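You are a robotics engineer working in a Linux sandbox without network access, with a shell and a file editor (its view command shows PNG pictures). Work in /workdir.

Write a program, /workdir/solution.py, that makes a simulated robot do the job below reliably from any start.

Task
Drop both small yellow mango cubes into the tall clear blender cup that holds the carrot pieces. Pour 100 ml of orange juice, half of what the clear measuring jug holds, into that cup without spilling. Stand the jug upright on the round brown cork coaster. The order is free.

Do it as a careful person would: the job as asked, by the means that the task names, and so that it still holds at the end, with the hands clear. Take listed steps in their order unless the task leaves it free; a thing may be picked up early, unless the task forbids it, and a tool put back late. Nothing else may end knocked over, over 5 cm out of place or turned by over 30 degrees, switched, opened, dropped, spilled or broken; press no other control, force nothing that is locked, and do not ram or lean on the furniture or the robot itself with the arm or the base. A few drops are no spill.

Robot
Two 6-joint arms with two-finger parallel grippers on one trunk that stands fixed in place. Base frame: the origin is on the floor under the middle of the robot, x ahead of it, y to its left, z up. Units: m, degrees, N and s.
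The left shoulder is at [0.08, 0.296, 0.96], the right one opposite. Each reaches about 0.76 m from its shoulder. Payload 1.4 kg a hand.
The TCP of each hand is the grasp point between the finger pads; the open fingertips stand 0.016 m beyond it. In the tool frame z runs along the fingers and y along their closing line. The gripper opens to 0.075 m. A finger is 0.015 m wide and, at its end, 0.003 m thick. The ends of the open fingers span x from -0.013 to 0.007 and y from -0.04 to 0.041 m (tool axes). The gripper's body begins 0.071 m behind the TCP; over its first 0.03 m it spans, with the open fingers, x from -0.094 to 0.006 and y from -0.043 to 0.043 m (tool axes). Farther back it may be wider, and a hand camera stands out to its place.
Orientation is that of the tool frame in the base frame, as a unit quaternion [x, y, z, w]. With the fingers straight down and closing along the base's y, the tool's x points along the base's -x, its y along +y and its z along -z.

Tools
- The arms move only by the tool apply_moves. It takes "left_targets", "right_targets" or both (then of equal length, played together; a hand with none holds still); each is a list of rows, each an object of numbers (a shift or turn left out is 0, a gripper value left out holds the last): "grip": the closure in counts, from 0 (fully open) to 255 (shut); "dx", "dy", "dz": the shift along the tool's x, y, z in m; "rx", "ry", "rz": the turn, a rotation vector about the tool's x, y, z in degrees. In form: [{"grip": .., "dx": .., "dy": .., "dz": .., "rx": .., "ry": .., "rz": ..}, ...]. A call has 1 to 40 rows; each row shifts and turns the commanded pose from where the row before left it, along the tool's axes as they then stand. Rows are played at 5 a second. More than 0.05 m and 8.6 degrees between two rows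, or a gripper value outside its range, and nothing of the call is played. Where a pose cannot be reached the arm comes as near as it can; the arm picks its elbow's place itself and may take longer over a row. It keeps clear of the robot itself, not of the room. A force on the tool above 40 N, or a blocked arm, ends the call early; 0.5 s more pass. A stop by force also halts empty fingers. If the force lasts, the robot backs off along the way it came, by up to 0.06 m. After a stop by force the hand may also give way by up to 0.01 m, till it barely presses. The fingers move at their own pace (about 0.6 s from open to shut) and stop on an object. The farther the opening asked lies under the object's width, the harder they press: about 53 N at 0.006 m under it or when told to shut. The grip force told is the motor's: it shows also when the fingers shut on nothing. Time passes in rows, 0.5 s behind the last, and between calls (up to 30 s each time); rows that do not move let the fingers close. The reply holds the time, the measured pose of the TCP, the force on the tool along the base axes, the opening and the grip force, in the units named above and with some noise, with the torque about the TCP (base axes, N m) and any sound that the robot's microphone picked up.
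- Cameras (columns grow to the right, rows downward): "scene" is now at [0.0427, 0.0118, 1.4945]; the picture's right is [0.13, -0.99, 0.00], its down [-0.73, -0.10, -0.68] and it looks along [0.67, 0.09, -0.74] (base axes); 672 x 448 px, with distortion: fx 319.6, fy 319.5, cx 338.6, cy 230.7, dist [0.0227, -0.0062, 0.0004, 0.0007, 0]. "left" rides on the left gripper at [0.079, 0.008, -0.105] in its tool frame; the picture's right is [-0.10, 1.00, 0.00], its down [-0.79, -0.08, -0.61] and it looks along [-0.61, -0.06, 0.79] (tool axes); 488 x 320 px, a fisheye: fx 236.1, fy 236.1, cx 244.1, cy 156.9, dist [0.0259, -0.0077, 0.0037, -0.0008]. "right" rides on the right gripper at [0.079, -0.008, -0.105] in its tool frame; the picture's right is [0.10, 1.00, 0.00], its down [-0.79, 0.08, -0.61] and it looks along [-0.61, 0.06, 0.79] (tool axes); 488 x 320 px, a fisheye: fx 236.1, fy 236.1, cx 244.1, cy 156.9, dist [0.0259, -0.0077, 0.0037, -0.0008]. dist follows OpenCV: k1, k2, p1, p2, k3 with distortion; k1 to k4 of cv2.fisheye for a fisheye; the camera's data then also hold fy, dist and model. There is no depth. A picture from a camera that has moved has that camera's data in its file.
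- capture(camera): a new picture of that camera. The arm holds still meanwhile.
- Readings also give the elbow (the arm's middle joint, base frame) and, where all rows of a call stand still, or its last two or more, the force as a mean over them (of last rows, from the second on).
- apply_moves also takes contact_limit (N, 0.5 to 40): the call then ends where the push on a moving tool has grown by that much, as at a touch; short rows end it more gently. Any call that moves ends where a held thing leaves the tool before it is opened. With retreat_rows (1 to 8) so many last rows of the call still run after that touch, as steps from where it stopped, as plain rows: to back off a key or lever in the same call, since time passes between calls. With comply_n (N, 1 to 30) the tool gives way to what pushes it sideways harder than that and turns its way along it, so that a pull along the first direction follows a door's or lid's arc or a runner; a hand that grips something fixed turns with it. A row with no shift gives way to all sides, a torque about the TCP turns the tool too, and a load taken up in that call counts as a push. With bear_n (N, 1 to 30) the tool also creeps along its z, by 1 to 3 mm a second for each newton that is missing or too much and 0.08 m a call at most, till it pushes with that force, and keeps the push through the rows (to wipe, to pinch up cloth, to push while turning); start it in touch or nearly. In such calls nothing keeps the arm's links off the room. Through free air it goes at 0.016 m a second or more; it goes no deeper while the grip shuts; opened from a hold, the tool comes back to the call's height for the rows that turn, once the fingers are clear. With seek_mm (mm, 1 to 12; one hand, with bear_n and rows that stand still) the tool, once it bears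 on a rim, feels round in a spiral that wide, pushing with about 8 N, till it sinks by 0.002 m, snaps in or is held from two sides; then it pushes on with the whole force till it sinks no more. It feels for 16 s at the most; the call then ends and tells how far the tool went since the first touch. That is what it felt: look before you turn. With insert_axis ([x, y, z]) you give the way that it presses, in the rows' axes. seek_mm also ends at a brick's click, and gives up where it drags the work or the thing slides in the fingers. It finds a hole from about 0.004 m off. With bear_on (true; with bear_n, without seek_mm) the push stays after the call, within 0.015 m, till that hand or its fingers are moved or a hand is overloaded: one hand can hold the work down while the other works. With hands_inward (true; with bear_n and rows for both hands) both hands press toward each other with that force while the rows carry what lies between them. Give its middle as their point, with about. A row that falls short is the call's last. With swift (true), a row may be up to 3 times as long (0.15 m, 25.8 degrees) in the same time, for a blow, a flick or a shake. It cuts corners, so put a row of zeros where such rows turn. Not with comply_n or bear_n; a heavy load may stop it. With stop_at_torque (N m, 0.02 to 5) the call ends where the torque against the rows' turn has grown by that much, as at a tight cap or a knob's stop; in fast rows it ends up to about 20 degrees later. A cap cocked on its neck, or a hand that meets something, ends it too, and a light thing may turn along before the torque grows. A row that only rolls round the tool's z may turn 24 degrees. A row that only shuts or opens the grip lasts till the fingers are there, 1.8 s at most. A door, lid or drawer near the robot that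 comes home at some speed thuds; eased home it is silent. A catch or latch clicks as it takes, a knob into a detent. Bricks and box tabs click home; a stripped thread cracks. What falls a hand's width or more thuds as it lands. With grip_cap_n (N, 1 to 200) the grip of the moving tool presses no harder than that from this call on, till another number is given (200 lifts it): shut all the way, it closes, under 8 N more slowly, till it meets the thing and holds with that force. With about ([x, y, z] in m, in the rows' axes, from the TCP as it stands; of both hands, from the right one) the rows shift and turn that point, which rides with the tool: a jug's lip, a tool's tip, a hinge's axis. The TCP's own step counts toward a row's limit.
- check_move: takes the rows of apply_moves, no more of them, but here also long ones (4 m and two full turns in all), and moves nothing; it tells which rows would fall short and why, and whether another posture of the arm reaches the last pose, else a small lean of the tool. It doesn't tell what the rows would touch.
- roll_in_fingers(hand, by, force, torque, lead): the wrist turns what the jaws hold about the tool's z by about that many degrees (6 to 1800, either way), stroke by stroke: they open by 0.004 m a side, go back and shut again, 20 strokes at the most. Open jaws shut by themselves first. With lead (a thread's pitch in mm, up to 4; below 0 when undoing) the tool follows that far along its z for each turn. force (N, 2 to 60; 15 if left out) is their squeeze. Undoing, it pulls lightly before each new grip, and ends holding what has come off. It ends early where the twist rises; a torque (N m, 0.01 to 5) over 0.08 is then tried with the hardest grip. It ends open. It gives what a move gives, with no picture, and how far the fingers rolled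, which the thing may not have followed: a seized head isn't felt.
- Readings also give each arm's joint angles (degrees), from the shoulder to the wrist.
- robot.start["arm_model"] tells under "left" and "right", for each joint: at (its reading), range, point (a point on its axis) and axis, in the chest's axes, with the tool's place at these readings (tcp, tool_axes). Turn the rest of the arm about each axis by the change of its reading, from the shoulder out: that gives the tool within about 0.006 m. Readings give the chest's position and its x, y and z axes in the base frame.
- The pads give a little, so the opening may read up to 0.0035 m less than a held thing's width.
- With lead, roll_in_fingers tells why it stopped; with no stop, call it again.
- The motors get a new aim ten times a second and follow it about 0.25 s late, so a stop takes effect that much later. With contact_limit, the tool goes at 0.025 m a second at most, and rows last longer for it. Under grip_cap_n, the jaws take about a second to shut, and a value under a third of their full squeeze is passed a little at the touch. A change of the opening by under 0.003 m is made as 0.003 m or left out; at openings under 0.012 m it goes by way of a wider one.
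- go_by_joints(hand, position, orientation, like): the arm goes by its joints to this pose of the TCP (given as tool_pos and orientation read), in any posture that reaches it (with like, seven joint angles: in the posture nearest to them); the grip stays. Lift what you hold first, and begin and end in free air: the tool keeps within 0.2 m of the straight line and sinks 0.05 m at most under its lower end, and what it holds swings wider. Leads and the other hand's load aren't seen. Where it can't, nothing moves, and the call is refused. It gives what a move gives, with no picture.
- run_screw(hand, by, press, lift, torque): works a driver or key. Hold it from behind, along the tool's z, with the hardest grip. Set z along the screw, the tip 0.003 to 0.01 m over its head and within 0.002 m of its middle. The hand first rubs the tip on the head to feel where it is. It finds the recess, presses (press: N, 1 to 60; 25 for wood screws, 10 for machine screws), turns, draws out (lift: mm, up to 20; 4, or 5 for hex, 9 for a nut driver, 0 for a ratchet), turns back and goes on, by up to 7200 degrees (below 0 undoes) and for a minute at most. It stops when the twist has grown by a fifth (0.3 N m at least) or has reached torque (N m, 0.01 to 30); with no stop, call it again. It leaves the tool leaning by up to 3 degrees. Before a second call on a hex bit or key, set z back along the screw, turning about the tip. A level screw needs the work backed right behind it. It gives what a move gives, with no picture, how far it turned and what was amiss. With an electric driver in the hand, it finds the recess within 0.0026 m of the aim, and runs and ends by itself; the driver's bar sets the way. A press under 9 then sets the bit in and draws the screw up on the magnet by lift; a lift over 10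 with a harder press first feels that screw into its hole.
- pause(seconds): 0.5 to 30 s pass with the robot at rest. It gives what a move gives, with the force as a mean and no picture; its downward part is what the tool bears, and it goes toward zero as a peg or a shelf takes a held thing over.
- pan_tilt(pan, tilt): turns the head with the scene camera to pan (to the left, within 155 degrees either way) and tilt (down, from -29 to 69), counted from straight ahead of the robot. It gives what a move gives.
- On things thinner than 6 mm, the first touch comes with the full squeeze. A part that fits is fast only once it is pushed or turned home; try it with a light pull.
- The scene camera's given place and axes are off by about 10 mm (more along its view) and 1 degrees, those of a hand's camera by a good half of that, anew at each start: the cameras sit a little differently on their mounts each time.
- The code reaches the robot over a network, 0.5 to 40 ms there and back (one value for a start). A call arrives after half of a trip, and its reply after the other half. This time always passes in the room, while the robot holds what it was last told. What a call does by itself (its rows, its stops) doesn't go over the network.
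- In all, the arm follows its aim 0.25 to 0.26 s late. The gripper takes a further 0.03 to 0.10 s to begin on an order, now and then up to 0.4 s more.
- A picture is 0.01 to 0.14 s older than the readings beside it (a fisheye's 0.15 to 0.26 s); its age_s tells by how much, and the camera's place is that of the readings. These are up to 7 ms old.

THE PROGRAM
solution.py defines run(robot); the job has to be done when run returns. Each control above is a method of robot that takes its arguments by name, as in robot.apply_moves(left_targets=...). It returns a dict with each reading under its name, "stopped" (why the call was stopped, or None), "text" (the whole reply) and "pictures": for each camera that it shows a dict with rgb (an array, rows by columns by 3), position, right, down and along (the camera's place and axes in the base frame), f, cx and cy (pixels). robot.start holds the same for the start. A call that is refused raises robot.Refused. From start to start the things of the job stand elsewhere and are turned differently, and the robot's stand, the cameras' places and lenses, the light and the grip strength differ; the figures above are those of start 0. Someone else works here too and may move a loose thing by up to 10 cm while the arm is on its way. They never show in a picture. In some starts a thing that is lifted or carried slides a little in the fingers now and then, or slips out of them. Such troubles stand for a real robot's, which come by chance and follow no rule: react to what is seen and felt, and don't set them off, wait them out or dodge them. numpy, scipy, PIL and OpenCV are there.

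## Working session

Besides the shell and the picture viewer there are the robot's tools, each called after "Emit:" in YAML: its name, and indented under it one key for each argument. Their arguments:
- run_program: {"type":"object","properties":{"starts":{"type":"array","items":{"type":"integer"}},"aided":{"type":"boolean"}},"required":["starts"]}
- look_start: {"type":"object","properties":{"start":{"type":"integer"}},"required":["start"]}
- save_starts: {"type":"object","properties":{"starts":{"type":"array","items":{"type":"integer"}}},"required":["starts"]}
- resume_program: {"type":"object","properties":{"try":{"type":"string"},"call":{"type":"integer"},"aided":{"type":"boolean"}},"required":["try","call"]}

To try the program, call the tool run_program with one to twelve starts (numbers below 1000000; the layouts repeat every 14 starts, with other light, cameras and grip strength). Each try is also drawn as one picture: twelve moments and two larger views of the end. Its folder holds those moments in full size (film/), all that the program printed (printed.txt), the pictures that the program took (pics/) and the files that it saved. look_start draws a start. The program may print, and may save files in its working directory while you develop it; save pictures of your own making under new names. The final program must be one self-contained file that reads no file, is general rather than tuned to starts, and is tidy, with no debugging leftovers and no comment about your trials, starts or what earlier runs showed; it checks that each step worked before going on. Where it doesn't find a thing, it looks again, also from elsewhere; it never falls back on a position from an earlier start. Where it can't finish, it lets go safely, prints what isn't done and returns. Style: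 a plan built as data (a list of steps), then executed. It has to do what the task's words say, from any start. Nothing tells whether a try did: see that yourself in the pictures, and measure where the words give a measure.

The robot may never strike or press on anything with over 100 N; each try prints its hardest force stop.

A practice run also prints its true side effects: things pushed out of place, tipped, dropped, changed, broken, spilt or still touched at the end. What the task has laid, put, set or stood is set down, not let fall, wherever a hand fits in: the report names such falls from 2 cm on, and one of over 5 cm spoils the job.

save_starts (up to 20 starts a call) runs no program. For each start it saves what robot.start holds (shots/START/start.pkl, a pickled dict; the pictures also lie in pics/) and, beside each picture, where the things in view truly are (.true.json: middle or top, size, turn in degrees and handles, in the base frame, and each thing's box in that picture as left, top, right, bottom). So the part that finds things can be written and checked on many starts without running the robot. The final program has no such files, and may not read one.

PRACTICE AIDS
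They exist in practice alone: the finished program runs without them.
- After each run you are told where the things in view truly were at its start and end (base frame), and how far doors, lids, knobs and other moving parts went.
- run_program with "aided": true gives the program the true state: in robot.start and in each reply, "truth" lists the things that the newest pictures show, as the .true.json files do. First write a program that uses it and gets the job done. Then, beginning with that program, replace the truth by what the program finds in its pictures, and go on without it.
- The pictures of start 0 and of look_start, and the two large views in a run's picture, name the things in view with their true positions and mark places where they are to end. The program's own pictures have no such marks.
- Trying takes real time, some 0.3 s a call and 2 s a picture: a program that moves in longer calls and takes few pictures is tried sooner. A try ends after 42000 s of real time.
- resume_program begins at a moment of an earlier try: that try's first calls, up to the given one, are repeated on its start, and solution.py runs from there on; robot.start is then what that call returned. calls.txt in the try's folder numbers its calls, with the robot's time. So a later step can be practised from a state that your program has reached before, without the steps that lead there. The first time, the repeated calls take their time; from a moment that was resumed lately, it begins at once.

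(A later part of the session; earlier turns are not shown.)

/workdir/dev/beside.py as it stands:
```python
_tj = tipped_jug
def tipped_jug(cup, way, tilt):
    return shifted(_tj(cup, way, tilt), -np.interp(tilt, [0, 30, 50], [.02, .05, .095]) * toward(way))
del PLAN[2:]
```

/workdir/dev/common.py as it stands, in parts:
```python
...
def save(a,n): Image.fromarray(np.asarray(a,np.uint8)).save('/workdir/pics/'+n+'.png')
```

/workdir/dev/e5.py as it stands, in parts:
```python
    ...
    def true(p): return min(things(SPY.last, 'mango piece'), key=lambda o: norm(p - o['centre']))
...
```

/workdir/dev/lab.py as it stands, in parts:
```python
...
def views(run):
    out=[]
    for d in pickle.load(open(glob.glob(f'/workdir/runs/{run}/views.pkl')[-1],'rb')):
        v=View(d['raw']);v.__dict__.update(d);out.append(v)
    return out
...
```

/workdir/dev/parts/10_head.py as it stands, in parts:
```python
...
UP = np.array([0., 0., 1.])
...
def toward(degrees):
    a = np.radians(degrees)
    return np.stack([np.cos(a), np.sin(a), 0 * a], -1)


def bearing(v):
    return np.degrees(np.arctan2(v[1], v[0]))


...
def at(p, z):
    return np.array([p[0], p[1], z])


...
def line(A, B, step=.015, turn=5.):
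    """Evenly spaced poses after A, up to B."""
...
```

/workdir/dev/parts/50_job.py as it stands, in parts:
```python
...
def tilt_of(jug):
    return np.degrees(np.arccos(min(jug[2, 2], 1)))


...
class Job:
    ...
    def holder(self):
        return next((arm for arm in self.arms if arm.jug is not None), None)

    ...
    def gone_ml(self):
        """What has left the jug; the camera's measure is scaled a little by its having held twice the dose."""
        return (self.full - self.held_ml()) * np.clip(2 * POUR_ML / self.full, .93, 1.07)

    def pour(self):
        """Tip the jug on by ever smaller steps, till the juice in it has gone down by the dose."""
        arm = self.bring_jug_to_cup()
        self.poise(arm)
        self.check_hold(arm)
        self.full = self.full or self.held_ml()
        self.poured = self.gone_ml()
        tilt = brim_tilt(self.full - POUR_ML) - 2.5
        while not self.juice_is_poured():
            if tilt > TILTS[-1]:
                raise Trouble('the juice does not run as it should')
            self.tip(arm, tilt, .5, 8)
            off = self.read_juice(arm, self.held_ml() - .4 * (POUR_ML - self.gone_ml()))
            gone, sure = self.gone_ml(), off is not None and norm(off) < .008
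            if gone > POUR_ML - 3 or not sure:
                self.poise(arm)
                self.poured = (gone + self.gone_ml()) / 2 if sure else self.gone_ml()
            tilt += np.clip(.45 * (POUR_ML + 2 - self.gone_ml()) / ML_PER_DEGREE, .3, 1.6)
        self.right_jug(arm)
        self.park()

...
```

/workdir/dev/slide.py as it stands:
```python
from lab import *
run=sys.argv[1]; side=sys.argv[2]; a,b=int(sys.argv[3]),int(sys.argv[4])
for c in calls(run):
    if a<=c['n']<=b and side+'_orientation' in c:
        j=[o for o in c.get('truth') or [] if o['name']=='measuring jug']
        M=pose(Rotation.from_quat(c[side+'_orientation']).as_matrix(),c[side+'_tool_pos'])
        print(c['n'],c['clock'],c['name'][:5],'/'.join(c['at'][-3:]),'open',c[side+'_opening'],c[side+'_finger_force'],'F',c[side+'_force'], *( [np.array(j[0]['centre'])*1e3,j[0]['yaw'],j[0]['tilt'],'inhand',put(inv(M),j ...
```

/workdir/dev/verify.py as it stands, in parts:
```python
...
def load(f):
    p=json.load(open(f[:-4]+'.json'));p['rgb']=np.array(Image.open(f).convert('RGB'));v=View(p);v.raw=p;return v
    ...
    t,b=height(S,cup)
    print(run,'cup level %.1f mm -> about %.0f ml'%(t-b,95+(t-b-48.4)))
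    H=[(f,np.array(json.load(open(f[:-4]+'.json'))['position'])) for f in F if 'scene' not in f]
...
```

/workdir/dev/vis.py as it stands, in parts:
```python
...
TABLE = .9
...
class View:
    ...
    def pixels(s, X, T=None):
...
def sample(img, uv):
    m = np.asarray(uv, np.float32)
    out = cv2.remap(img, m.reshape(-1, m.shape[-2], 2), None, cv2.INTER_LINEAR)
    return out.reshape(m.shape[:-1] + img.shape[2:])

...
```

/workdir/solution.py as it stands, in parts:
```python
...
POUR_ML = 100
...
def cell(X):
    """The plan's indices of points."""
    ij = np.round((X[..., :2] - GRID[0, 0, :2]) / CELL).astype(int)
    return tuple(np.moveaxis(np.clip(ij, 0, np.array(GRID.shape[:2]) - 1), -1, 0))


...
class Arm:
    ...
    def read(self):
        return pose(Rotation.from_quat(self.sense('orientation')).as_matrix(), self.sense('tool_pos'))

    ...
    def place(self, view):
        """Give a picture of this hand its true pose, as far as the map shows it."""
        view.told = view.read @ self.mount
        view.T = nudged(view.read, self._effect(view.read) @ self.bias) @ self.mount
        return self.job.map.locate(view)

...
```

View /workdir/pics/z.png

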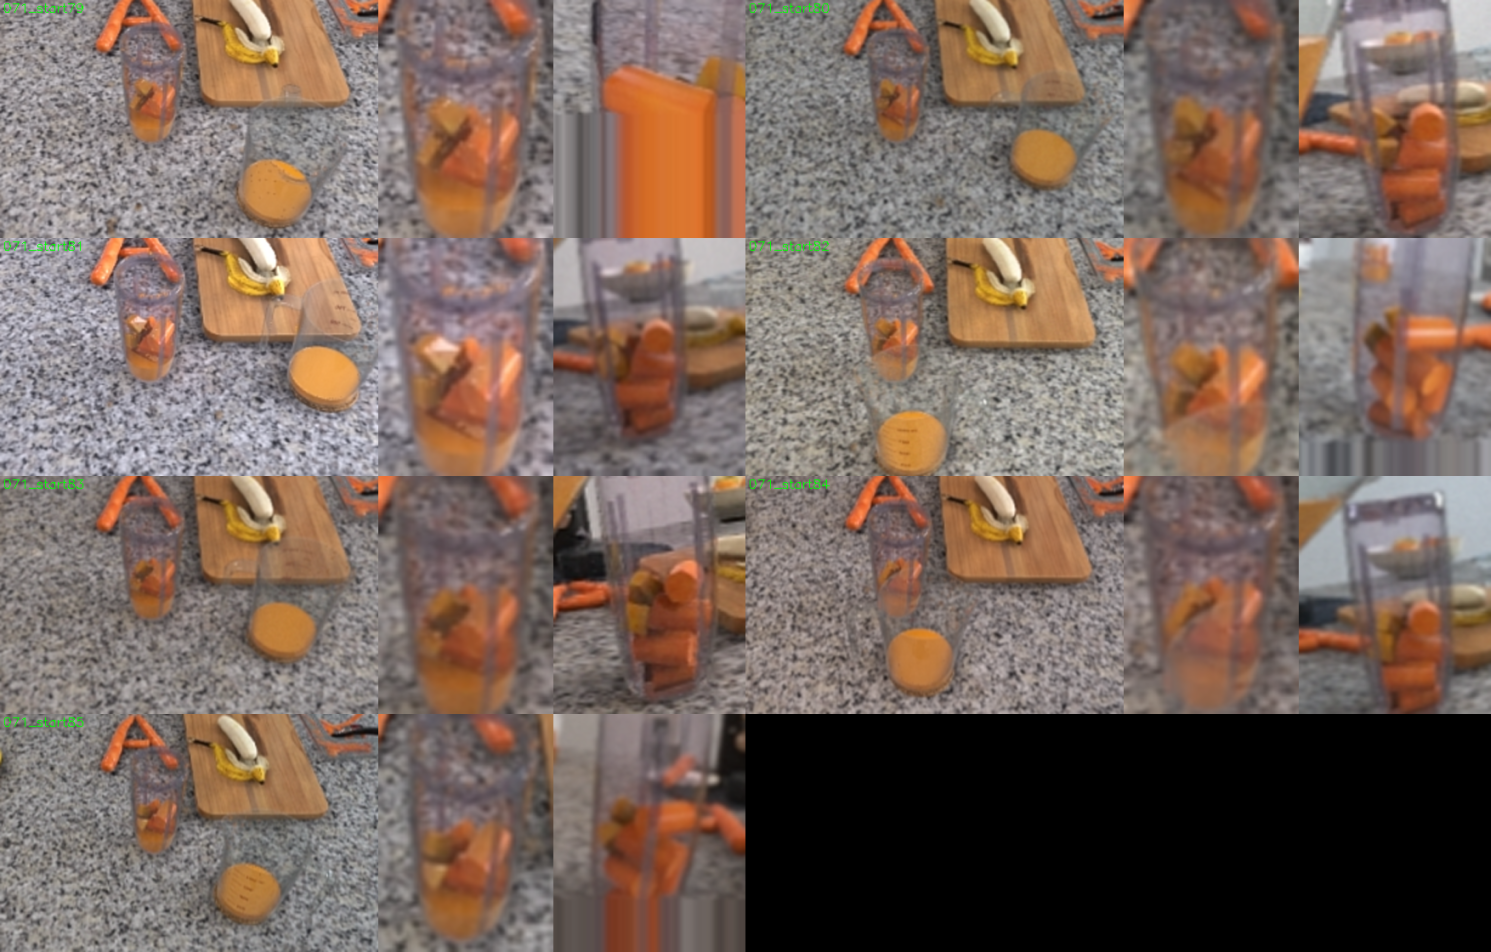

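View /workdir/runs/071_start84/film.png

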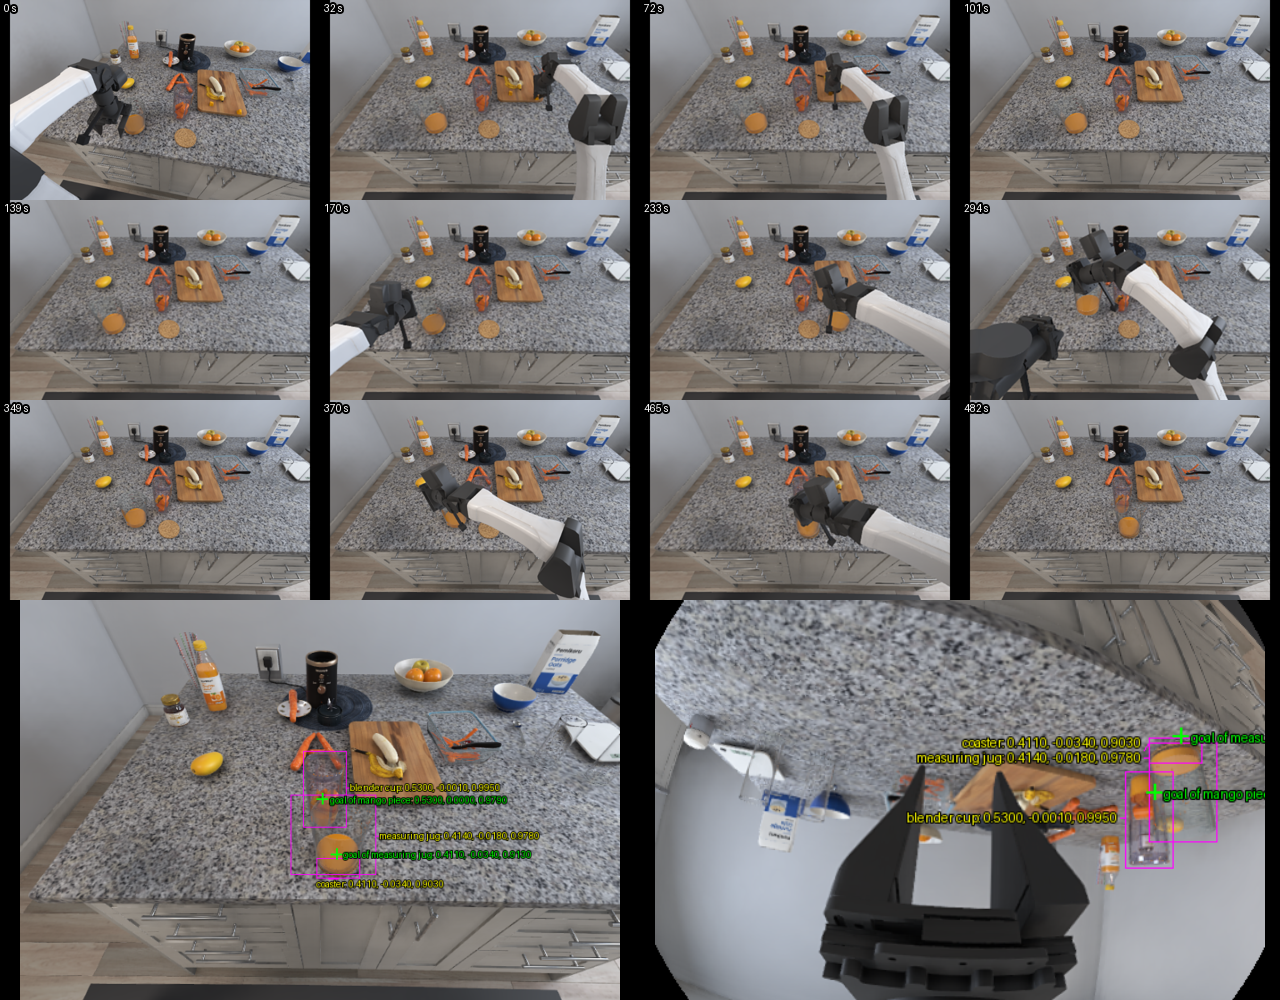

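```bash
cd /workdir/dev; cat cupcal.py | head -50; echo ------; cat cuplev2.py | head -50; echo -----; cat lab.py; ls ../shots | head -5; python - <<'E'
import json,glob
f=sorted(glob.glob('/workdir/shots/*/pics/*scene.true.json'))[0]
d=json.load(open(f))
for t in (d if isinstance(d,list) else d.get('things',d)):
    if 'jug' in json.dumps(t) or 'blender cup' in json.dumps(t) or 'juice' in json.dumps(t): print(t)
E
```

```text
from lab import *
Z=np.array([.001,.008,.025,.06,.11,.165,.19]);R0=np.array([.02,.027,.032,.037,.041,.0445,.044])
def shape(r,p,top=0): return np.concatenate([ring(a,z) for a,z in zip(r,Z+top*(Z>.18))])+at(p,TABLE)
G=[]
for run in '005_start2 006_start0 006_start3 006_start7 006_start13'.split():
    V=views(run);S=[v for v in V if v.tag=='survey'][0];t=np.array(thing(S.truth,'blender cup')[0]['centre'][:2]);vs=[S]
    for v in V:
        if v.fisheye and v.ties and v.call<90 and all(norm(v.T[:3,3]-w.T[:3,3])>.03 for w in vs) and fit_cup([v],t,(14,6,3))[1]>.18: vs.append(v)
    G.append((vs,t,find_cup(S)))
x=np.r_[R0,0,np.concatenate([g[1] for g in G])];n=len(R0)+1
for reach in 10,6,4,3:
    E=[(i,v,*find_edges(v,np.clip(blur(v.tint,.7),0,.06),v.pixels(shape(x,x[n+2*i:],x[n-1])),reach if v.fisheye else 3,.004)) for i,g in enumerate(G) for v in g[0]]
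    def res(x,i,v,e,N): return (v.pixels(shape(x,x[n+2*i:],x[n-1]))@N.T).max(0)-(e*N).sum(1)
    f=least_squares(lambda x:np.concatenate([res(x,*q) for q in E if q[1].fisheye]),x,loss='cauchy',f_scale=reach/5,x_scale=.001);x=f.x
print(x[:n]*1e3)
ims=[]
for i,g in enumerate(G):
    p=x[n+2*i:n+2+2*i];print(len(g[0]),(p-g[1])*1e3,(g[2]-p)*1e3)
for i,v,e,N in E:
    if not v.fisheye or v.tag=='cup' or i==0 and v.call==16:
        X=shape(x,x[n+2*i:],x[n-1]);far=norm(X.mean(0)-v.T[:3,3]);P=put(v.T,v.rays(e)*far)
        ims.append(zoom(v,np.r_[P,X[-48:]],380,6,[P,X[::2]]))
save(tile(ims,6),'z')
------
from lab import *
import os
def edge(v,cup,Z,sign,r):
    az=bearing(v.T[:2,3]-cup)+np.arange(-50,51,4)
    P=r*toward(az)[:,None]+Z[None,:,None]*UP+at(cup,TABLE)
    uv=v.pixels(P)
    f=sample(v.rgb[...,1]-v.rgb[...,2],uv)
    d=sign*ndimage.gaussian_filter1d(f,8,axis=1,order=1).mean(0)
    k=d.argmax();w=np.maximum(d-.6*d[k],0)*(np.abs(Z-Z[k])<.007)
    return (Z@w/w.sum() if uv[:,k,1].min()>4 else np.nan)*1e3
def height(v,cup):
    return edge(v,cup,np.arange(.035,.072,.0002),-1,.0365),edge(v,cup,np.arange(-.015,.02,.0002),1,.025)
if __name__=='__main__':
  for d in sorted(sum([glob.glob(f'/workdir/runs/{p}') for p in sys.argv[1:]],[])):
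    run=os.path.basename(d)
    if not os.path.exists(d+'/views.pkl'): continue
    A=pickle.load(open(d+'/views.pkl','rb'));W=[v for v in A if v['tag']=='wedge'];S=[v for v in A if v['tag']=='survey']
    if len(W)<4: continue
    H=[]
    for w in (W[-1],S[-1]):
        v=View(w['raw']);v.T=w['T'];t,b=height(v,W[-1]['cup']);H+=[t,b,t-b]
    est=re.findall(r'(\d+) ml\.',open(d+'/printed.txt').read())[0]
    top=max(W,key=lambda w:tilt_of(w['jug']))
    print(run,W[-1]['side'][0],'hand %.1f %.1f = %.1f | head %.1f %.1f = %.1f'%tuple(H),'| est',est,'full %.0f %.0f brim %.0f end %.0f %.0f'%(W[0]['ml'],W[1]['ml'],top['ml'],W[-2]['ml'],W[-1]['ml']),'maxtilt %.1f'%tilt_of(top['jug']))
-----
import glob,pickle,json,time,sys
for f in sorted(glob.glob('/workdir/dev/parts/*.py')): exec(compile(open(f).read(),f,'exec'))
from common import tile,save,start,truth,thing
from vis import zoom
np.set_printoptions(precision=1,suppress=True,linewidth=170)
U6=np.array([1e3]*3+[57.3]*3)
def views(run):
    out=[]
    for d in pickle.load(open(glob.glob(f'/workdir/runs/{run}/views.pkl')[-1],'rb')):
        v=View(d['raw']);v.__dict__.update(d);out.append(v)
    return out
def show(v,k=1):
    im=np.clip(v.rgb,0,255).astype(np.uint8);im=np.ascontiguousarray(im[::-1,::-1] if v.fisheye else cv2.resize(im,(480,320),interpolation=cv2.INTER_AREA))
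    if k!=1: im=cv2.resize(im,None,fx=k,fy=k,interpolation=cv2.INTER_AREA)
    cv2.putText(im,f'{v.call} {v.tag}',(3,12),0,.4,(0,255,0));return im
def calls(run): return pickle.load(open(glob.glob(f'/workdir/runs/{run}/calls.pkl')[-1],'rb'))
BOX=np.array(list(itertools.product((-1,1),repeat=3)))
def edges(B): return np.concatenate([np.linspace(B[i],B[j],8) for i in range(8) for j in range(i) if bin(i^j).count('1')==1])
def commands(run,s,side):
    st=start(s);k=Kinematics(st,side);T=pose(Rotation.from_quat(st[side+'_orientation']).as_matrix(),st[side+'_tool_pos']);out=[]
    for c in calls(run):
        rows=c['kw'].get(side+'_targets')
        if rows:
            Q=[]
            for r in rows:
                d=np.array([r.get(n,0) for n in ('dx','dy','dz','rx','ry','rz')]);T=T@pose(rot(np.radians(d[3:])),d[:3]);Q.append(k.solve(T)[0])
            M=pose(Rotation.from_quat(c[side+'_orientation']).as_matrix(),c[side+'_tool_pos'])
            out.append((c,np.degrees(Q),np.degrees(k.solve(M)[0]),T,M))
    return out
0
1
10
1000
1001
{'name': 'blender cup', 'centre': [0.53, -0.001, 0.995], 'size': [0.091, 0.088, 0.19], 'yaw': -90.0, 'tilt': 0, 'foot_top_z': [0.9, 1.09], 'box': [347, 189, 392, 272]}
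{'name': 'measuring jug', 'centre': [0.436, 0.229, 0.972], 'size': [0.173, 0.12, 0.145], 'yaw': 75.0, 'tilt': 0, 'foot_top_z': [0.9, 1.045], 'handles': [[0.456, 0.307, 0.98]], 'box': [228, 223, 288, 307]}
```

```bash
cd /workdir/dev; ls -la ../runs/*/views.pkl 2>/dev/null | wc -l; timeout 500 python cuplev2.py '0*' 2>&1 | cut -c1-150 | tail -45
```

```text
38
/workdir/dev/cuplev2.py:10: RuntimeWarning: invalid value encountered in scalar divide
  return (Z@w/w.sum() if uv[:,k,1].min()>4 else np.nan)*1e3
008_start0 l hand 50.0 3.4 = 46.5 | head 51.4 -4.6 = 56.0 | est 101 full 190 184 brim 90 end 90 89 maxtilt 74.2
008_start10 l hand 51.8 8.1 = 43.7 | head 63.0 7.6 = 55.4 | est 92 full 192 179 brim 78 end 94 99 maxtilt 71.3
008_start2 l hand 52.6 6.8 = 45.8 | head 64.6 5.1 = 59.5 | est 96 full 193 186 brim 96 end 96 97 maxtilt 72.6
009_start1 r hand 59.3 4.6 = 54.8 | head nan 16.0 = nan | est 96 full 216 207 brim 101 end 106 111 maxtilt 72.2
009_start4 l hand 55.3 3.9 = 51.4 | head nan 14.2 = nan | est 95 full 194 191 brim 87 end 94 96 maxtilt 73.1
009_start6 r hand 66.6 nan = nan | head nan 15.0 = nan | est 98 full 151 152 brim 48 end 41 54 maxtilt 75.5
009_start9 r hand 66.3 nan = nan | head 69.4 15.3 = 54.1 | est 98 full 213 200 brim 98 end 103 103 maxtilt 72.5
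010_start3 r hand 58.2 6.2 = 52.1 | head 69.6 14.3 = 55.3 | est 103 full 205 208 brim 101 end 102 101 maxtilt 72.1
010_start7 r hand 58.7 nan = nan | head nan 15.8 = nan | est 113 full 208 197 brim 94 end 77 86 maxtilt 73.7
010_start8 l hand 57.5 4.9 = 52.6 | head 69.3 14.9 = 54.4 | est 106 full 202 201 brim 97 end 90 95 maxtilt 72.1
010_start9 r hand 63.3 5.3 = 58.0 | head 69.4 14.6 = 54.8 | est 95 full 208 201 brim 101 end 99 105 maxtilt 73.7
011_start11 l hand 50.7 5.6 = 45.0 | head 59.1 2.6 = 56.5 | est 98 full 211 208 brim 96 end 108 106 maxtilt 71.1
011_start21 r hand 46.9 nan = nan | head 54.7 4.0 = 50.7 | est 108 full 194 200 brim 97 end 90 92 maxtilt 72.0
014_start20 r hand 50.0 nan = nan | head 67.1 3.9 = 63.2 | est 106 full 217 219 brim 103 end 93 100 maxtilt 73.1
014_start22 l hand 51.1 6.5 = 44.6 | head 60.6 4.5 = 56.0 | est 98 full 209 205 brim 97 end 106 100 maxtilt 72.0
014_start23 r hand 49.1 5.5 = 43.6 | head 65.3 3.5 = 61.8 | est 100 full 222 212 brim 95 end 100 102 maxtilt 73.1
014_start28 r hand 50.4 nan = nan | head 66.1 6.3 = 59.8 | est 110 full 206 215 brim 96 end 99 91 maxtilt 73.2
014_start29 r hand 49.4 6.0 = 43.4 | head 60.4 3.4 = 57.1 | est 102 full 210 208 brim 93 end 96 97 maxtilt 72.6
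014_start32 r hand nan nan = nan | head 61.8 5.8 = 56.0 | est 104 full 184 187 brim 85 end 88 86 maxtilt 71.7
024_start13 l hand 55.1 nan = nan | head 58.7 1.2 = 57.6 | est 100 full 203 202 brim 96 end 98 97 maxtilt 72.9
024_start22 l hand 58.5 5.9 = 52.5 | head 65.7 3.9 = 61.8 | est 101 full 207 206 brim 96 end 95 98 maxtilt 72.6
024_start32 l hand 52.8 nan = nan | head 59.8 2.8 = 57.0 | est 106 full 189 189 brim 85 end 80 84 maxtilt 73.3
025_start25 l hand 55.1 6.2 = 48.9 | head 63.2 1.9 = 61.4 | est 98 full 204 206 brim 94 end 102 101 maxtilt 73.4
025_start27 l hand 55.9 5.9 = 49.9 | head 62.9 3.8 = 59.1 | est 99 full 201 198 brim 92 end 91 95 maxtilt 73.5
025_start31 l hand 58.1 nan = nan | head 65.9 1.4 = 64.5 | est 99 full 217 210 brim 101 end 100 102 maxtilt 73.5
025_start34 r hand 52.2 nan = nan | head 60.2 2.3 = 57.9 | est 95 full 214 209 brim 90 end 91 106 maxtilt 73.4
025_start35 r hand 50.2 6.4 = 43.7 | head 53.5 5.1 = 48.4 | est 99 full 202 207 brim 95 end 91 100 maxtilt 71.5
025_start36 l hand 57.7 5.9 = 51.8 | head 65.6 3.0 = 62.6 | est 106 full 204 205 brim 95 end 89 92 maxtilt 74.4
```

```bash
cd /workdir/dev; cat > cuplev3.py <<'E'
from lab import *
import os
def edge(v,cup,Z,sign,r):
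    az=bearing(v.T[:2,3]-cup)+np.arange(-50,51,4)
    P=r[None,:,None]*toward(az)[:,None]+Z[None,:,None]*UP+at(cup,TABLE)
    return v.pixels(P)
rows=[]
for run in sys.argv[1:]:
    A=pickle.load(open(f'/workdir/runs/{run}/views.pkl','rb'));W=[v for v in A if v['tag']=='wedge'];ims=[]
    for w in W[1:][:8]:
        v=View(w['raw']);v.T=w['T'];cup=W[-1]['cup']
        Z=np.arange(.11,-.01,-.0005);az=bearing(v.T[:2,3]-cup)+np.linspace(-80,80,150)
        r=np.interp(Z,[0,.025,.06,.165],[.024,.031,.037,.04])
        im=sample(w['raw']['rgb'],v.pixels(r[:,None,None]*toward(az)[None]+Z[:,None,None]*UP+at(cup,TABLE))).copy()
        for z in range(0,110,10): cv2.line(im,(0,220-2*z),(6 if z%50 else 14,220-2*z),(0,0,255))
        cv2.putText(im,'%.0f t%.1f'%(w['ml'],tilt_of(w['jug'])),(20,14),0,.5,(0,255,0));ims.append(im)
    ims+=[0*ims[0]]*(8-len(ims));rows.append(np.hstack(ims))
save(np.vstack(rows),'z')
E
python cuplev3.py 024_start22 025_start25 025_start35 025_start36
```

```text
(no output)
```

View /workdir/pics/z.png

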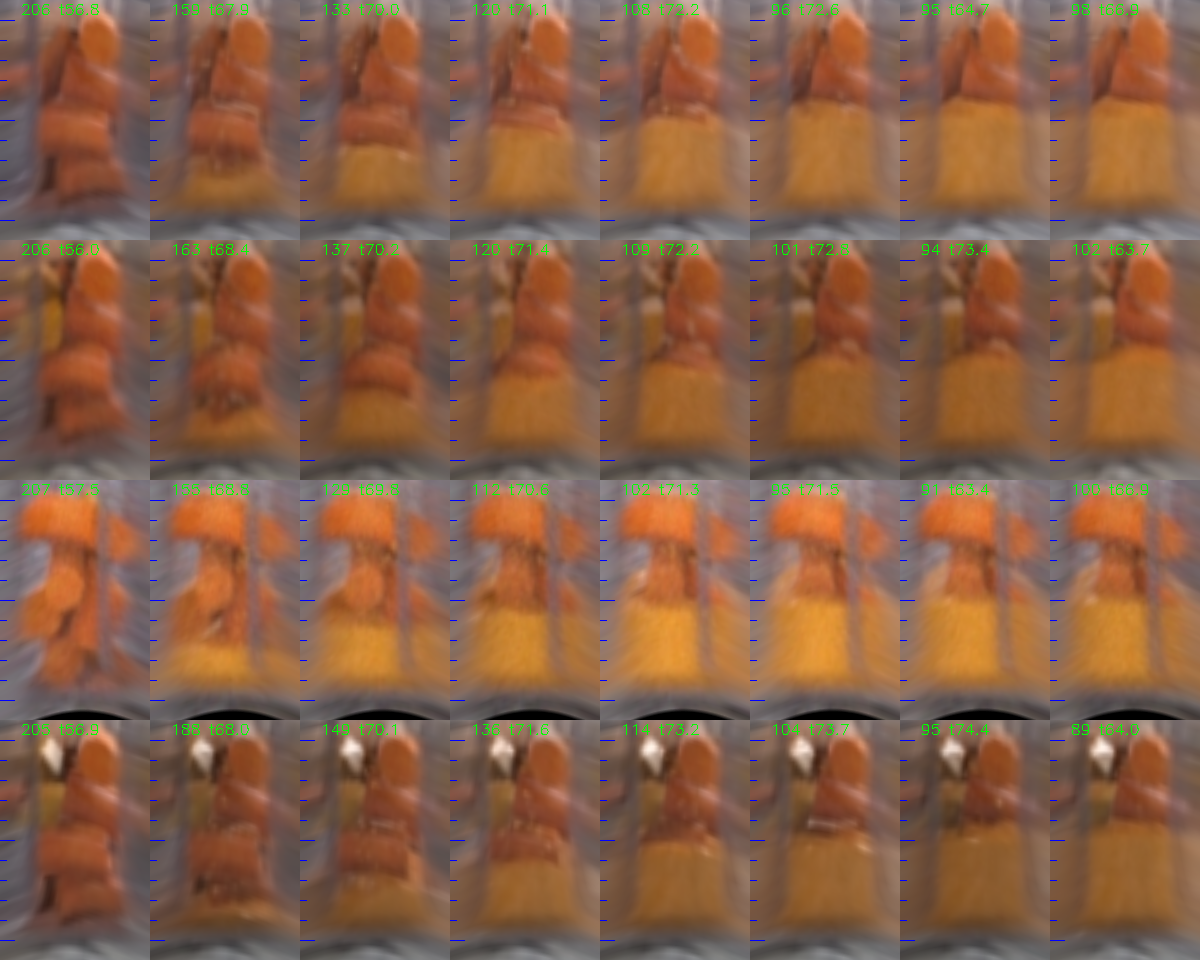

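```bash
cd /workdir; grep -h "^Trying\|^Not done" runs/*/printed.txt | sed 's/^Trying to [^:]*: //' | cut -c1-90 | sort | uniq -c | sort -rn | head -20; grep -l "has moved\|no longer where\|not where it seemed\|keeps moving" runs/*/printed.txt; ls dev/hooks.py dev/beside.py dev/slide.py; grep -il "fake\|pretend" runs/*/solution.py dev/*.py | head
```

```text
     23 the jug is not to be seen.
      8 the jug is no longer where it was.
      6 the jug's handle is not to be made out.
      6 a mango cube lies out of reach.
      5 the mango cube is not where it seemed to be.
      3 the blender cup has moved.
      3 stopped in row 7 (left hand): the held thing left the tool; the commanded pose is now the 
      3 Not done: pour 100 ml of juice into the blender cup.
      2 the jug has slid down to the fingertips.
      2 the jug cannot be tipped over the cup from this hold.
      2 the fingers did not get the mango cube.
      2 stopped in row 7 (right hand): the held thing left the tool; the commanded pose is now the
      2 stopped in row 6 (right hand): the held thing left the tool; the commanded pose is now the
      2 Not done: stand the jug on the coaster.
      1 stopped in row 9 (right hand): the held thing left the tool; the commanded pose is now the
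      1 stopped in row 9 (left hand): the held thing left the tool; the commanded pose is now the 
      1 stopped in row 8 (right hand): the held thing left the tool; the commanded pose is now the
      1 stopped in row 8 (left hand): the held thing left the tool; the commanded pose is now the 
      1 stopped in row 6 (left hand): the held thing left the tool; the commanded pose is now the 
      1 stopped in row 5 (left hand): the held thing left the tool; the commanded pose is now the 
runs/006_start0/printed.txt
runs/006_start3/printed.txt
runs/006_start7/printed.txt
runs/008_start0/printed.txt
runs/011_start13/printed.txt
runs/013_start13/printed.txt
runs/014_start20/printed.txt
runs/025_start33/printed.txt
runs/029_start43/printed.txt
runs/030_start40/printed.txt
runs/049_start62/printed.txt
dev/beside.py
dev/hooks.py
dev/slide.py
dev/t62.py
dev/tcup2.py
dev/tdisc10.py
dev/tdisc4.py
```

```bash
cd /workdir/dev; python - <<'E'
p='parts/50_job.py'; s=open(p).read()
assert s.count("if gone > POUR_ML - 3 or not sure:")==1 and s.count(".45 * (POUR_ML + 2 - self.gone_ml())")==1
s=s.replace("if gone > POUR_ML - 3 or not sure:","if gone > POUR_ML - 5 or not sure:").replace(".45 * (POUR_ML + 2 - self.gone_ml())",".45 * (POUR_ML - self.gone_ml())")
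open(p,'w').write(s)
E
sed -i 's/95+(t-b-48.4)/103+2*(t-b-59)/' verify.py
cat > stale.py <<'E'


# ---- practice only: remembered places go stale once each, as if the thing had been moved since it was seen
_dice = np.random.default_rng()
def _off(job, place, name, r):
    for _ in range(200):
        d = _dice.uniform(.015, .1) * toward(_dice.uniform(0, 360))[:2]
        p = place[:2] + d
        others = [(job.cup, .045, 'cup'), (job.juice[:2] if not job.holder() else None, .11, 'jug'), (job.coaster, .05, 'coaster')]
        if .38 < p[0] < .7 and all(q is None or n == name or norm(p - q) > s + r for q, s, n in others) and \
                (name == 'cube' or name == 'cup' and p[0] < .59 or job.clutter[cell(at(p, 0))] > .05):
            print(f"[{job.reading['clock']:.0f} s] stale {name} by {(d * 1e3).round()}")
            return d
    return np.zeros(2)
_count = {}
def _nth(name):
    _count[name] = _count.get(name, 0) + 1
    return _count[name]
_pick, _inspect, _lift, _away = Job.pick_cube, Job.inspect_jug, Job.lift_jug, Job.put_jug_away
def pick_cube(job, cube, eye):
    n = _nth('pick')
    _pick(job, cube + at(_off(job, cube, 'cube', .03), 0) if n == 1 else cube, eye)
    if _nth('picked') == 2:
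        job.cup = job.cup + _off(job, job.cup, 'cup', .045)
def inspect_jug(job):
    _inspect(job)
    if _nth('inspect') == 1:
        job.juice[:2] += _off(job, job.juice, 'jug', .06)
_take = Job.take_jug
def take_jug(job, pour):
    arm = _take(job, pour)
    if pour and _nth('take') == 1:
        job.cup = job.cup + _off(job, job.cup, 'cup', .045)
    return arm
def put_jug_away(job):
    if _nth('away') == 1:
        job.coaster = job.coaster + _off(job, job.coaster, 'coaster', .05)
    _away(job)
Job.pick_cube, Job.inspect_jug, Job.take_jug, Job.put_jug_away = pick_cube, inspect_jug, take_jug, put_jug_away
_run = run
def run(robot):
    _run(robot)
    raise SystemError('test only')
E
python lint.py; cat parts/*.py stale.py > ../solution.py
```

```text
unused set() long []
```

Emit:
run_program:
  starts: [79,81,82,85]

```text
start 79: the program crashed; ended at 571 s after 352 calls; force stops 0; side effects: none; picture: runs/072_start79/film.png
truly, at the start (base frame, m): mango piece middle [0.623, -0.106, 0.933], turned -149.0 degrees; blender cup middle [0.53, -0.001, 0.995], turned -90.0 degrees; mango piece middle [0.63, -0.307, 0.932], turned 130.0 degrees; measuring jug middle [0.554, 0.173, 0.972], turned 39.0 degrees; coaster middle [0.407, -0.174, 0.903], turned -161.0 degrees; top island utensil unit drawer middle [0.552, 0.33, 0.78], slid to 0.0 (shut 0.0, open 0.475); carrot piece middle [0.521, 0.004, 0.938], turned -39.0 degrees; carrot piece middle [0.548, 0.01, 0.964], turned 22.0 degrees; carrot piece middle [0.523, -0.007, 0.961], turned -5.0 degrees; carrot piece middle [0.523, -0.014, 0.985], turned 64.0 degrees; carrot piece middle [0.522, -0.001, 0.915], turned 5.0 degrees; carrot piece middle [0.544, 0.003, 0.914], turned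 5.0 degrees; carrot piece middle [0.542, -0.016, 0.941], turned 12.0 degrees; mango middle [0.729, 0.352, 0.926], turned -21.0 degrees
truly, at the end (base frame, m): blender cup middle [0.53, -0.001, 0.995], turned -90.0 degrees; measuring jug middle [0.397, -0.19, 0.978], turned -114.0 degrees; coaster middle [0.407, -0.174, 0.903], turned -161.0 degrees
truly, parts that move: top island utensil unit drawer slides from 0 (shut) to 475 (open) mm: 0 at the start, 0 to 0 on the way, 0 at the end; peeler swivel turns from -30 (shut) to 30 (open) degrees: 18.7 at the start, 18.7 to 18.7 on the way, 18.7 at the end
[9 s] stale cube by [-28.  18.]
Trying to drop both mango cubes into the blender cup: the mango cube is not where it seemed to be.
[114 s] stale cup by [-45. -29.]
Trying to drop both mango cubes into the blender cup: the blender cup has moved.
[157 s] stale jug by [ 77. -31.]
Trying to pour 100 ml of juice into the blender cup: the jug is no longer where it was.
[204 s] stale cup by [26. 11.]
Trying to pour 100 ml of juice into the blender cup: the jug cannot be tipped over the cup from this hold.
Trying to pour 100 ml of juice into the blender cup: the blender cup has moved.
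Trying to pour 100 ml of juice into the blender cup: the blender cup has moved.
Cubes dropped: 2. Juice poured, as seen in the jug: 98 ml.
Traceback (most recent call last):
  File "solution.py", line 1654, in run
    raise SystemError('test only')
SystemError: test only

start 81: the program crashed; ended at 531 s after 347 calls; force stops 0; side effects: blender cup tipped; blender cup was pushed out of place; picture: runs/072_start81/film.png
truly, at the start (base frame, m): mango piece middle [0.594, -0.187, 0.933], turned 10.0 degrees; blender cup middle [0.53, -0.001, 0.995], turned -90.0 degrees; mango piece middle [0.657, -0.282, 0.932], turned -167.0 degrees; measuring jug middle [0.418, 0.196, 0.972], turned 142.0 degrees; coaster middle [0.499, -0.257, 0.903], turned 80.0 degrees; top island utensil unit drawer middle [0.552, 0.33, 0.78], slid to 0.0 (shut 0.0, open 0.475); carrot piece middle [0.521, 0.004, 0.938], turned -39.0 degrees; carrot piece middle [0.548, 0.01, 0.964], turned 22.0 degrees; carrot piece middle [0.523, -0.007, 0.961], turned -5.0 degrees; carrot piece middle [0.523, -0.014, 0.985], turned 64.0 degrees; carrot piece middle [0.522, -0.001, 0.915], turned 5.0 degrees; carrot piece middle [0.544, 0.003, 0.914], turned 5.0 degrees; carrot piece middle [0.542, -0.016, 0.941], turned 12.0 degrees; mango middle [0.729, 0.352, 0.926], turned -21.0 degrees
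truly, at the end (base frame, m): mango piece middle [0.613, -0.122, 0.949], turned -59.0 degrees; blender cup middle [0.584, -0.084, 0.959], turned -119.0 degrees; mango piece middle [0.61, -0.099, 0.943], turned -161.0 degrees; measuring jug middle [0.514, -0.244, 0.978], turned 49.0 degrees; coaster middle [0.499, -0.257, 0.903], turned 80.0 degrees
truly, parts that move: top island utensil unit drawer slides from 0 (shut) to 475 (open) mm: 0 at the start, 0 to 0 on the way, 0 at the end; peeler swivel turns from -30 (shut) to 30 (open) degrees: 18.7 at the start, 18.7 to 18.7 on the way, 18.7 at the end; second island utensil unit drawer slides from 0 (shut) to 475 (open) mm: 0 at the start, 0 to 0 on the way, 0 at the end
[9 s] stale cube by [ 0. 15.]
Trying to drop both mango cubes into the blender cup: the fingers did not get the mango cube.
Trying to drop both mango cubes into the blender cup: the mango cube is not where it seemed to be.
[173 s] stale cup by [-32. -14.]
Trying to drop both mango cubes into the blender cup: the blender cup has moved.
[215 s] stale jug by [-37.  13.]
Trying to pour 100 ml of juice into the blender cup: the jug is no longer where it was.
[270 s] stale cup by [ 22. -90.]
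Trying to pour 100 ml of juice into the blender cup: the blender cup has moved.
Trying to pour 100 ml of juice into the blender cup: the blender cup is not to be seen.
Trying to pour 100 ml of juice into the blender cup: the blender cup is not to be seen.
Not done: pour 100 ml of juice into the blender cup.
Trying to stand the jug on the coaster: the blender cup is not to be seen.
Trying to stand the jug on the coaster: the blender cup is not to be seen.
Not done: stand the jug on the coaster.
Cubes dropped: 2. Juice poured, as seen in the jug: 0 ml.
Traceback (most recent call last):
  File "solution.py", line 1654, in run
    raise SystemError('test only')
SystemError: test only

start 82: the program crashed; ended at 405 s after 262 calls; force stops 0; side effects: jug tipped; spilled 199 ml or g; something was spilt; picture: runs/072_start82/film.png
truly, at the start (base frame, m): mango piece middle [0.644, -0.175, 0.933], turned 59.0 degrees; blender cup middle [0.58, 0.049, 0.995], turned -90.0 degrees; mango piece middle [0.717, -0.244, 0.932], turned 142.0 degrees; measuring jug middle [0.618, 0.231, 0.972], turned 108.0 degrees; coaster middle [0.428, 0.021, 0.903], turned 15.0 degrees; top island utensil unit drawer middle [0.602, 0.38, 0.78], slid to 0.0 (shut 0.0, open 0.475); carrot piece middle [0.571, 0.054, 0.938], turned -39.0 degrees; carrot piece middle [0.572, 0.049, 0.915], turned 5.0 degrees; carrot piece middle [0.573, 0.043, 0.961], turned -5.0 degrees; carrot piece middle [0.594, 0.053, 0.914], turned 5.0 degrees; right island crockery cupboard door middle [0.404, -0.319, 0.511], turned to 0.0 degrees (shut 0.0, open 108.0); carrot piece middle [0.598, 0.06, 0.964], turned 22.0 degrees; carrot piece middle [0.573, 0.036, 0.985], turned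 64.0 degrees; second island utensil unit drawer middle [0.602, 0.38, 0.636], slid to 0.0 (shut 0.0, open 0.475); carrot piece middle [0.592, 0.034, 0.941], turned 12.0 degrees
truly, at the end (base frame, m): mango piece middle [0.579, 0.059, 0.987], turned 76.0 degrees; blender cup middle [0.58, 0.049, 0.995], turned -90.0 degrees; mango piece middle [0.58, 0.075, 0.975], turned 115.0 degrees; coaster middle [0.428, 0.021, 0.903], turned 15.0 degrees
truly, parts that move: top island utensil unit drawer slides from 0 (shut) to 475 (open) mm: 0 at the start, 0 to 0 on the way, 0 at the end; right island crockery cupboard door turns from 0 (shut) to 108 (open) degrees: 0 at the start, 0 to 0 on the way, 0 at the end; second island utensil unit drawer slides from 0 (shut) to 475 (open) mm: 0 at the start, 0 to 0 on the way, 0 at the end
[10 s] stale cube by [-37. -43.]
Trying to drop both mango cubes into the blender cup: the mango cube is not where it seemed to be.
[105 s] stale cup by [-33.  26.]
Trying to drop both mango cubes into the blender cup: the blender cup has moved.
[151 s] stale jug by [-36. -57.]
Trying to pour 100 ml of juice into the blender cup: the jug is no longer where it was.
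Trying to pour 100 ml of juice into the blender cup: stopped in row 9 (right hand): the held thing left the tool; the commanded pose is now the measured one.
Trying to pour 100 ml of juice into the blender cup: the jug is not to be seen.
Trying to pour 100 ml of juice into the blender cup: the jug is not to be seen.
Not done: pour 100 ml of juice into the blender cup.
Trying to stand the jug on the coaster: the jug is not to be seen.
Trying to stand the jug on the coaster: the jug is not to be seen.
Not done: stand the jug on the coaster.
Cubes dropped: 2. Juice poured, as seen in the jug: 0 ml.
Traceback (most recent call last):
  File "solution.py", line 1654, in run
    raise SystemError('test only')
SystemError: test only

start 85: the program crashed; ended at 1267 s after 690 calls; force stops 0; side effects: none; picture: runs/072_start85/film.png
truly, at the start (base frame, m): mango piece middle [0.606, -0.175, 0.933], turned 140.0 degrees; blender cup middle [0.53, -0.051, 0.995], turned -90.0 degrees; mango piece middle [0.655, -0.339, 0.932], turned 11.0 degrees; measuring jug middle [0.523, 0.139, 0.972], turned -130.0 degrees; coaster middle [0.412, -0.193, 0.903], turned 45.0 degrees; top island utensil unit drawer middle [0.552, 0.28, 0.78], slid to 0.0 (shut 0.0, open 0.475); carrot piece middle [0.521, -0.046, 0.938], turned -39.0 degrees; carrot piece middle [0.523, -0.057, 0.961], turned -5.0 degrees; carrot piece middle [0.548, -0.04, 0.964], turned 22.0 degrees; carrot piece middle [0.523, -0.064, 0.985], turned 64.0 degrees; carrot piece middle [0.522, -0.051, 0.915], turned 5.0 degrees; carrot piece middle [0.542, -0.066, 0.941], turned 12.0 degrees; mango middle [0.729, 0.302, 0.926], turned -21.0 degrees
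truly, at the end (base frame, m): mango piece middle [0.524, -0.024, 0.966], turned 135.0 degrees; blender cup middle [0.53, -0.051, 0.995], turned -90.0 degrees; mango piece middle [0.541, -0.026, 0.981], turned 51.0 degrees; measuring jug middle [0.402, -0.197, 0.978], turned -170.0 degrees; coaster middle [0.415, -0.196, 0.903], turned 46.0 degrees
truly, parts that move: top island utensil unit drawer slides from 0 (shut) to 475 (open) mm: 0 at the start, 0 to 0 on the way, 0 at the end
[9 s] stale cube by [12. 54.]
Trying to drop both mango cubes into the blender cup: the mango cube is not where it seemed to be.
Trying to drop both mango cubes into the blender cup: the fingers did not get the mango cube.
[154 s] stale cup by [ 20. -95.]
Trying to drop both mango cubes into the blender cup: the blender cup has moved.
[195 s] stale jug by [-24.  -1.]
Trying to pour 100 ml of juice into the blender cup: the jug is no longer where it was.
[247 s] stale cup by [ -8. -38.]
Trying to pour 100 ml of juice into the blender cup: the jug has slid down to the fingertips.
Trying to pour 100 ml of juice into the blender cup: stopped in row 8 (left hand): the held thing left the tool; the commanded pose is now the measured one.
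Trying to pour 100 ml of juice into the blender cup: the jug is no longer where it was.
Trying to pour 100 ml of juice into the blender cup: the jug is no longer where it was.
Trying to pour 100 ml of juice into the blender cup: the jug's handle is not to be made out.
Trying to pour 100 ml of juice into the blender cup: the jug is no longer where it was.
Trying to pour 100 ml of juice into the blender cup: the jug's handle is not to be made out.
Trying to pour 100 ml of juice into the blender cup: the jug's handle is not to be made out.
Trying to pour 100 ml of juice into the blender cup: the jug's handle is not to be made out.
Not done: pour 100 ml of juice into the blender cup.
Trying to stand the jug on the coaster: the jug's handle is not to be made out.
Trying to stand the jug on the coaster: the jug's handle is not to be made out.
Trying to stand the jug on the coaster: the jug's handle is not to be made out.
Trying to stand the jug on the coaster: the jug is no longer where it was.
Cubes dropped: 2. Juice poured, as seen in the jug: 0 ml.
Traceback (most recent call last):
  File "solution.py", line 1654, in run
    raise SystemError('test only')
SystemError: test only
```

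```bash
cd /workdir/dev; cat parts/*.py > ../solution.py; md5sum ../solution.py
```

```text
ce8573faa86d7486fee9fa086e05bd23  ../solution.py
```

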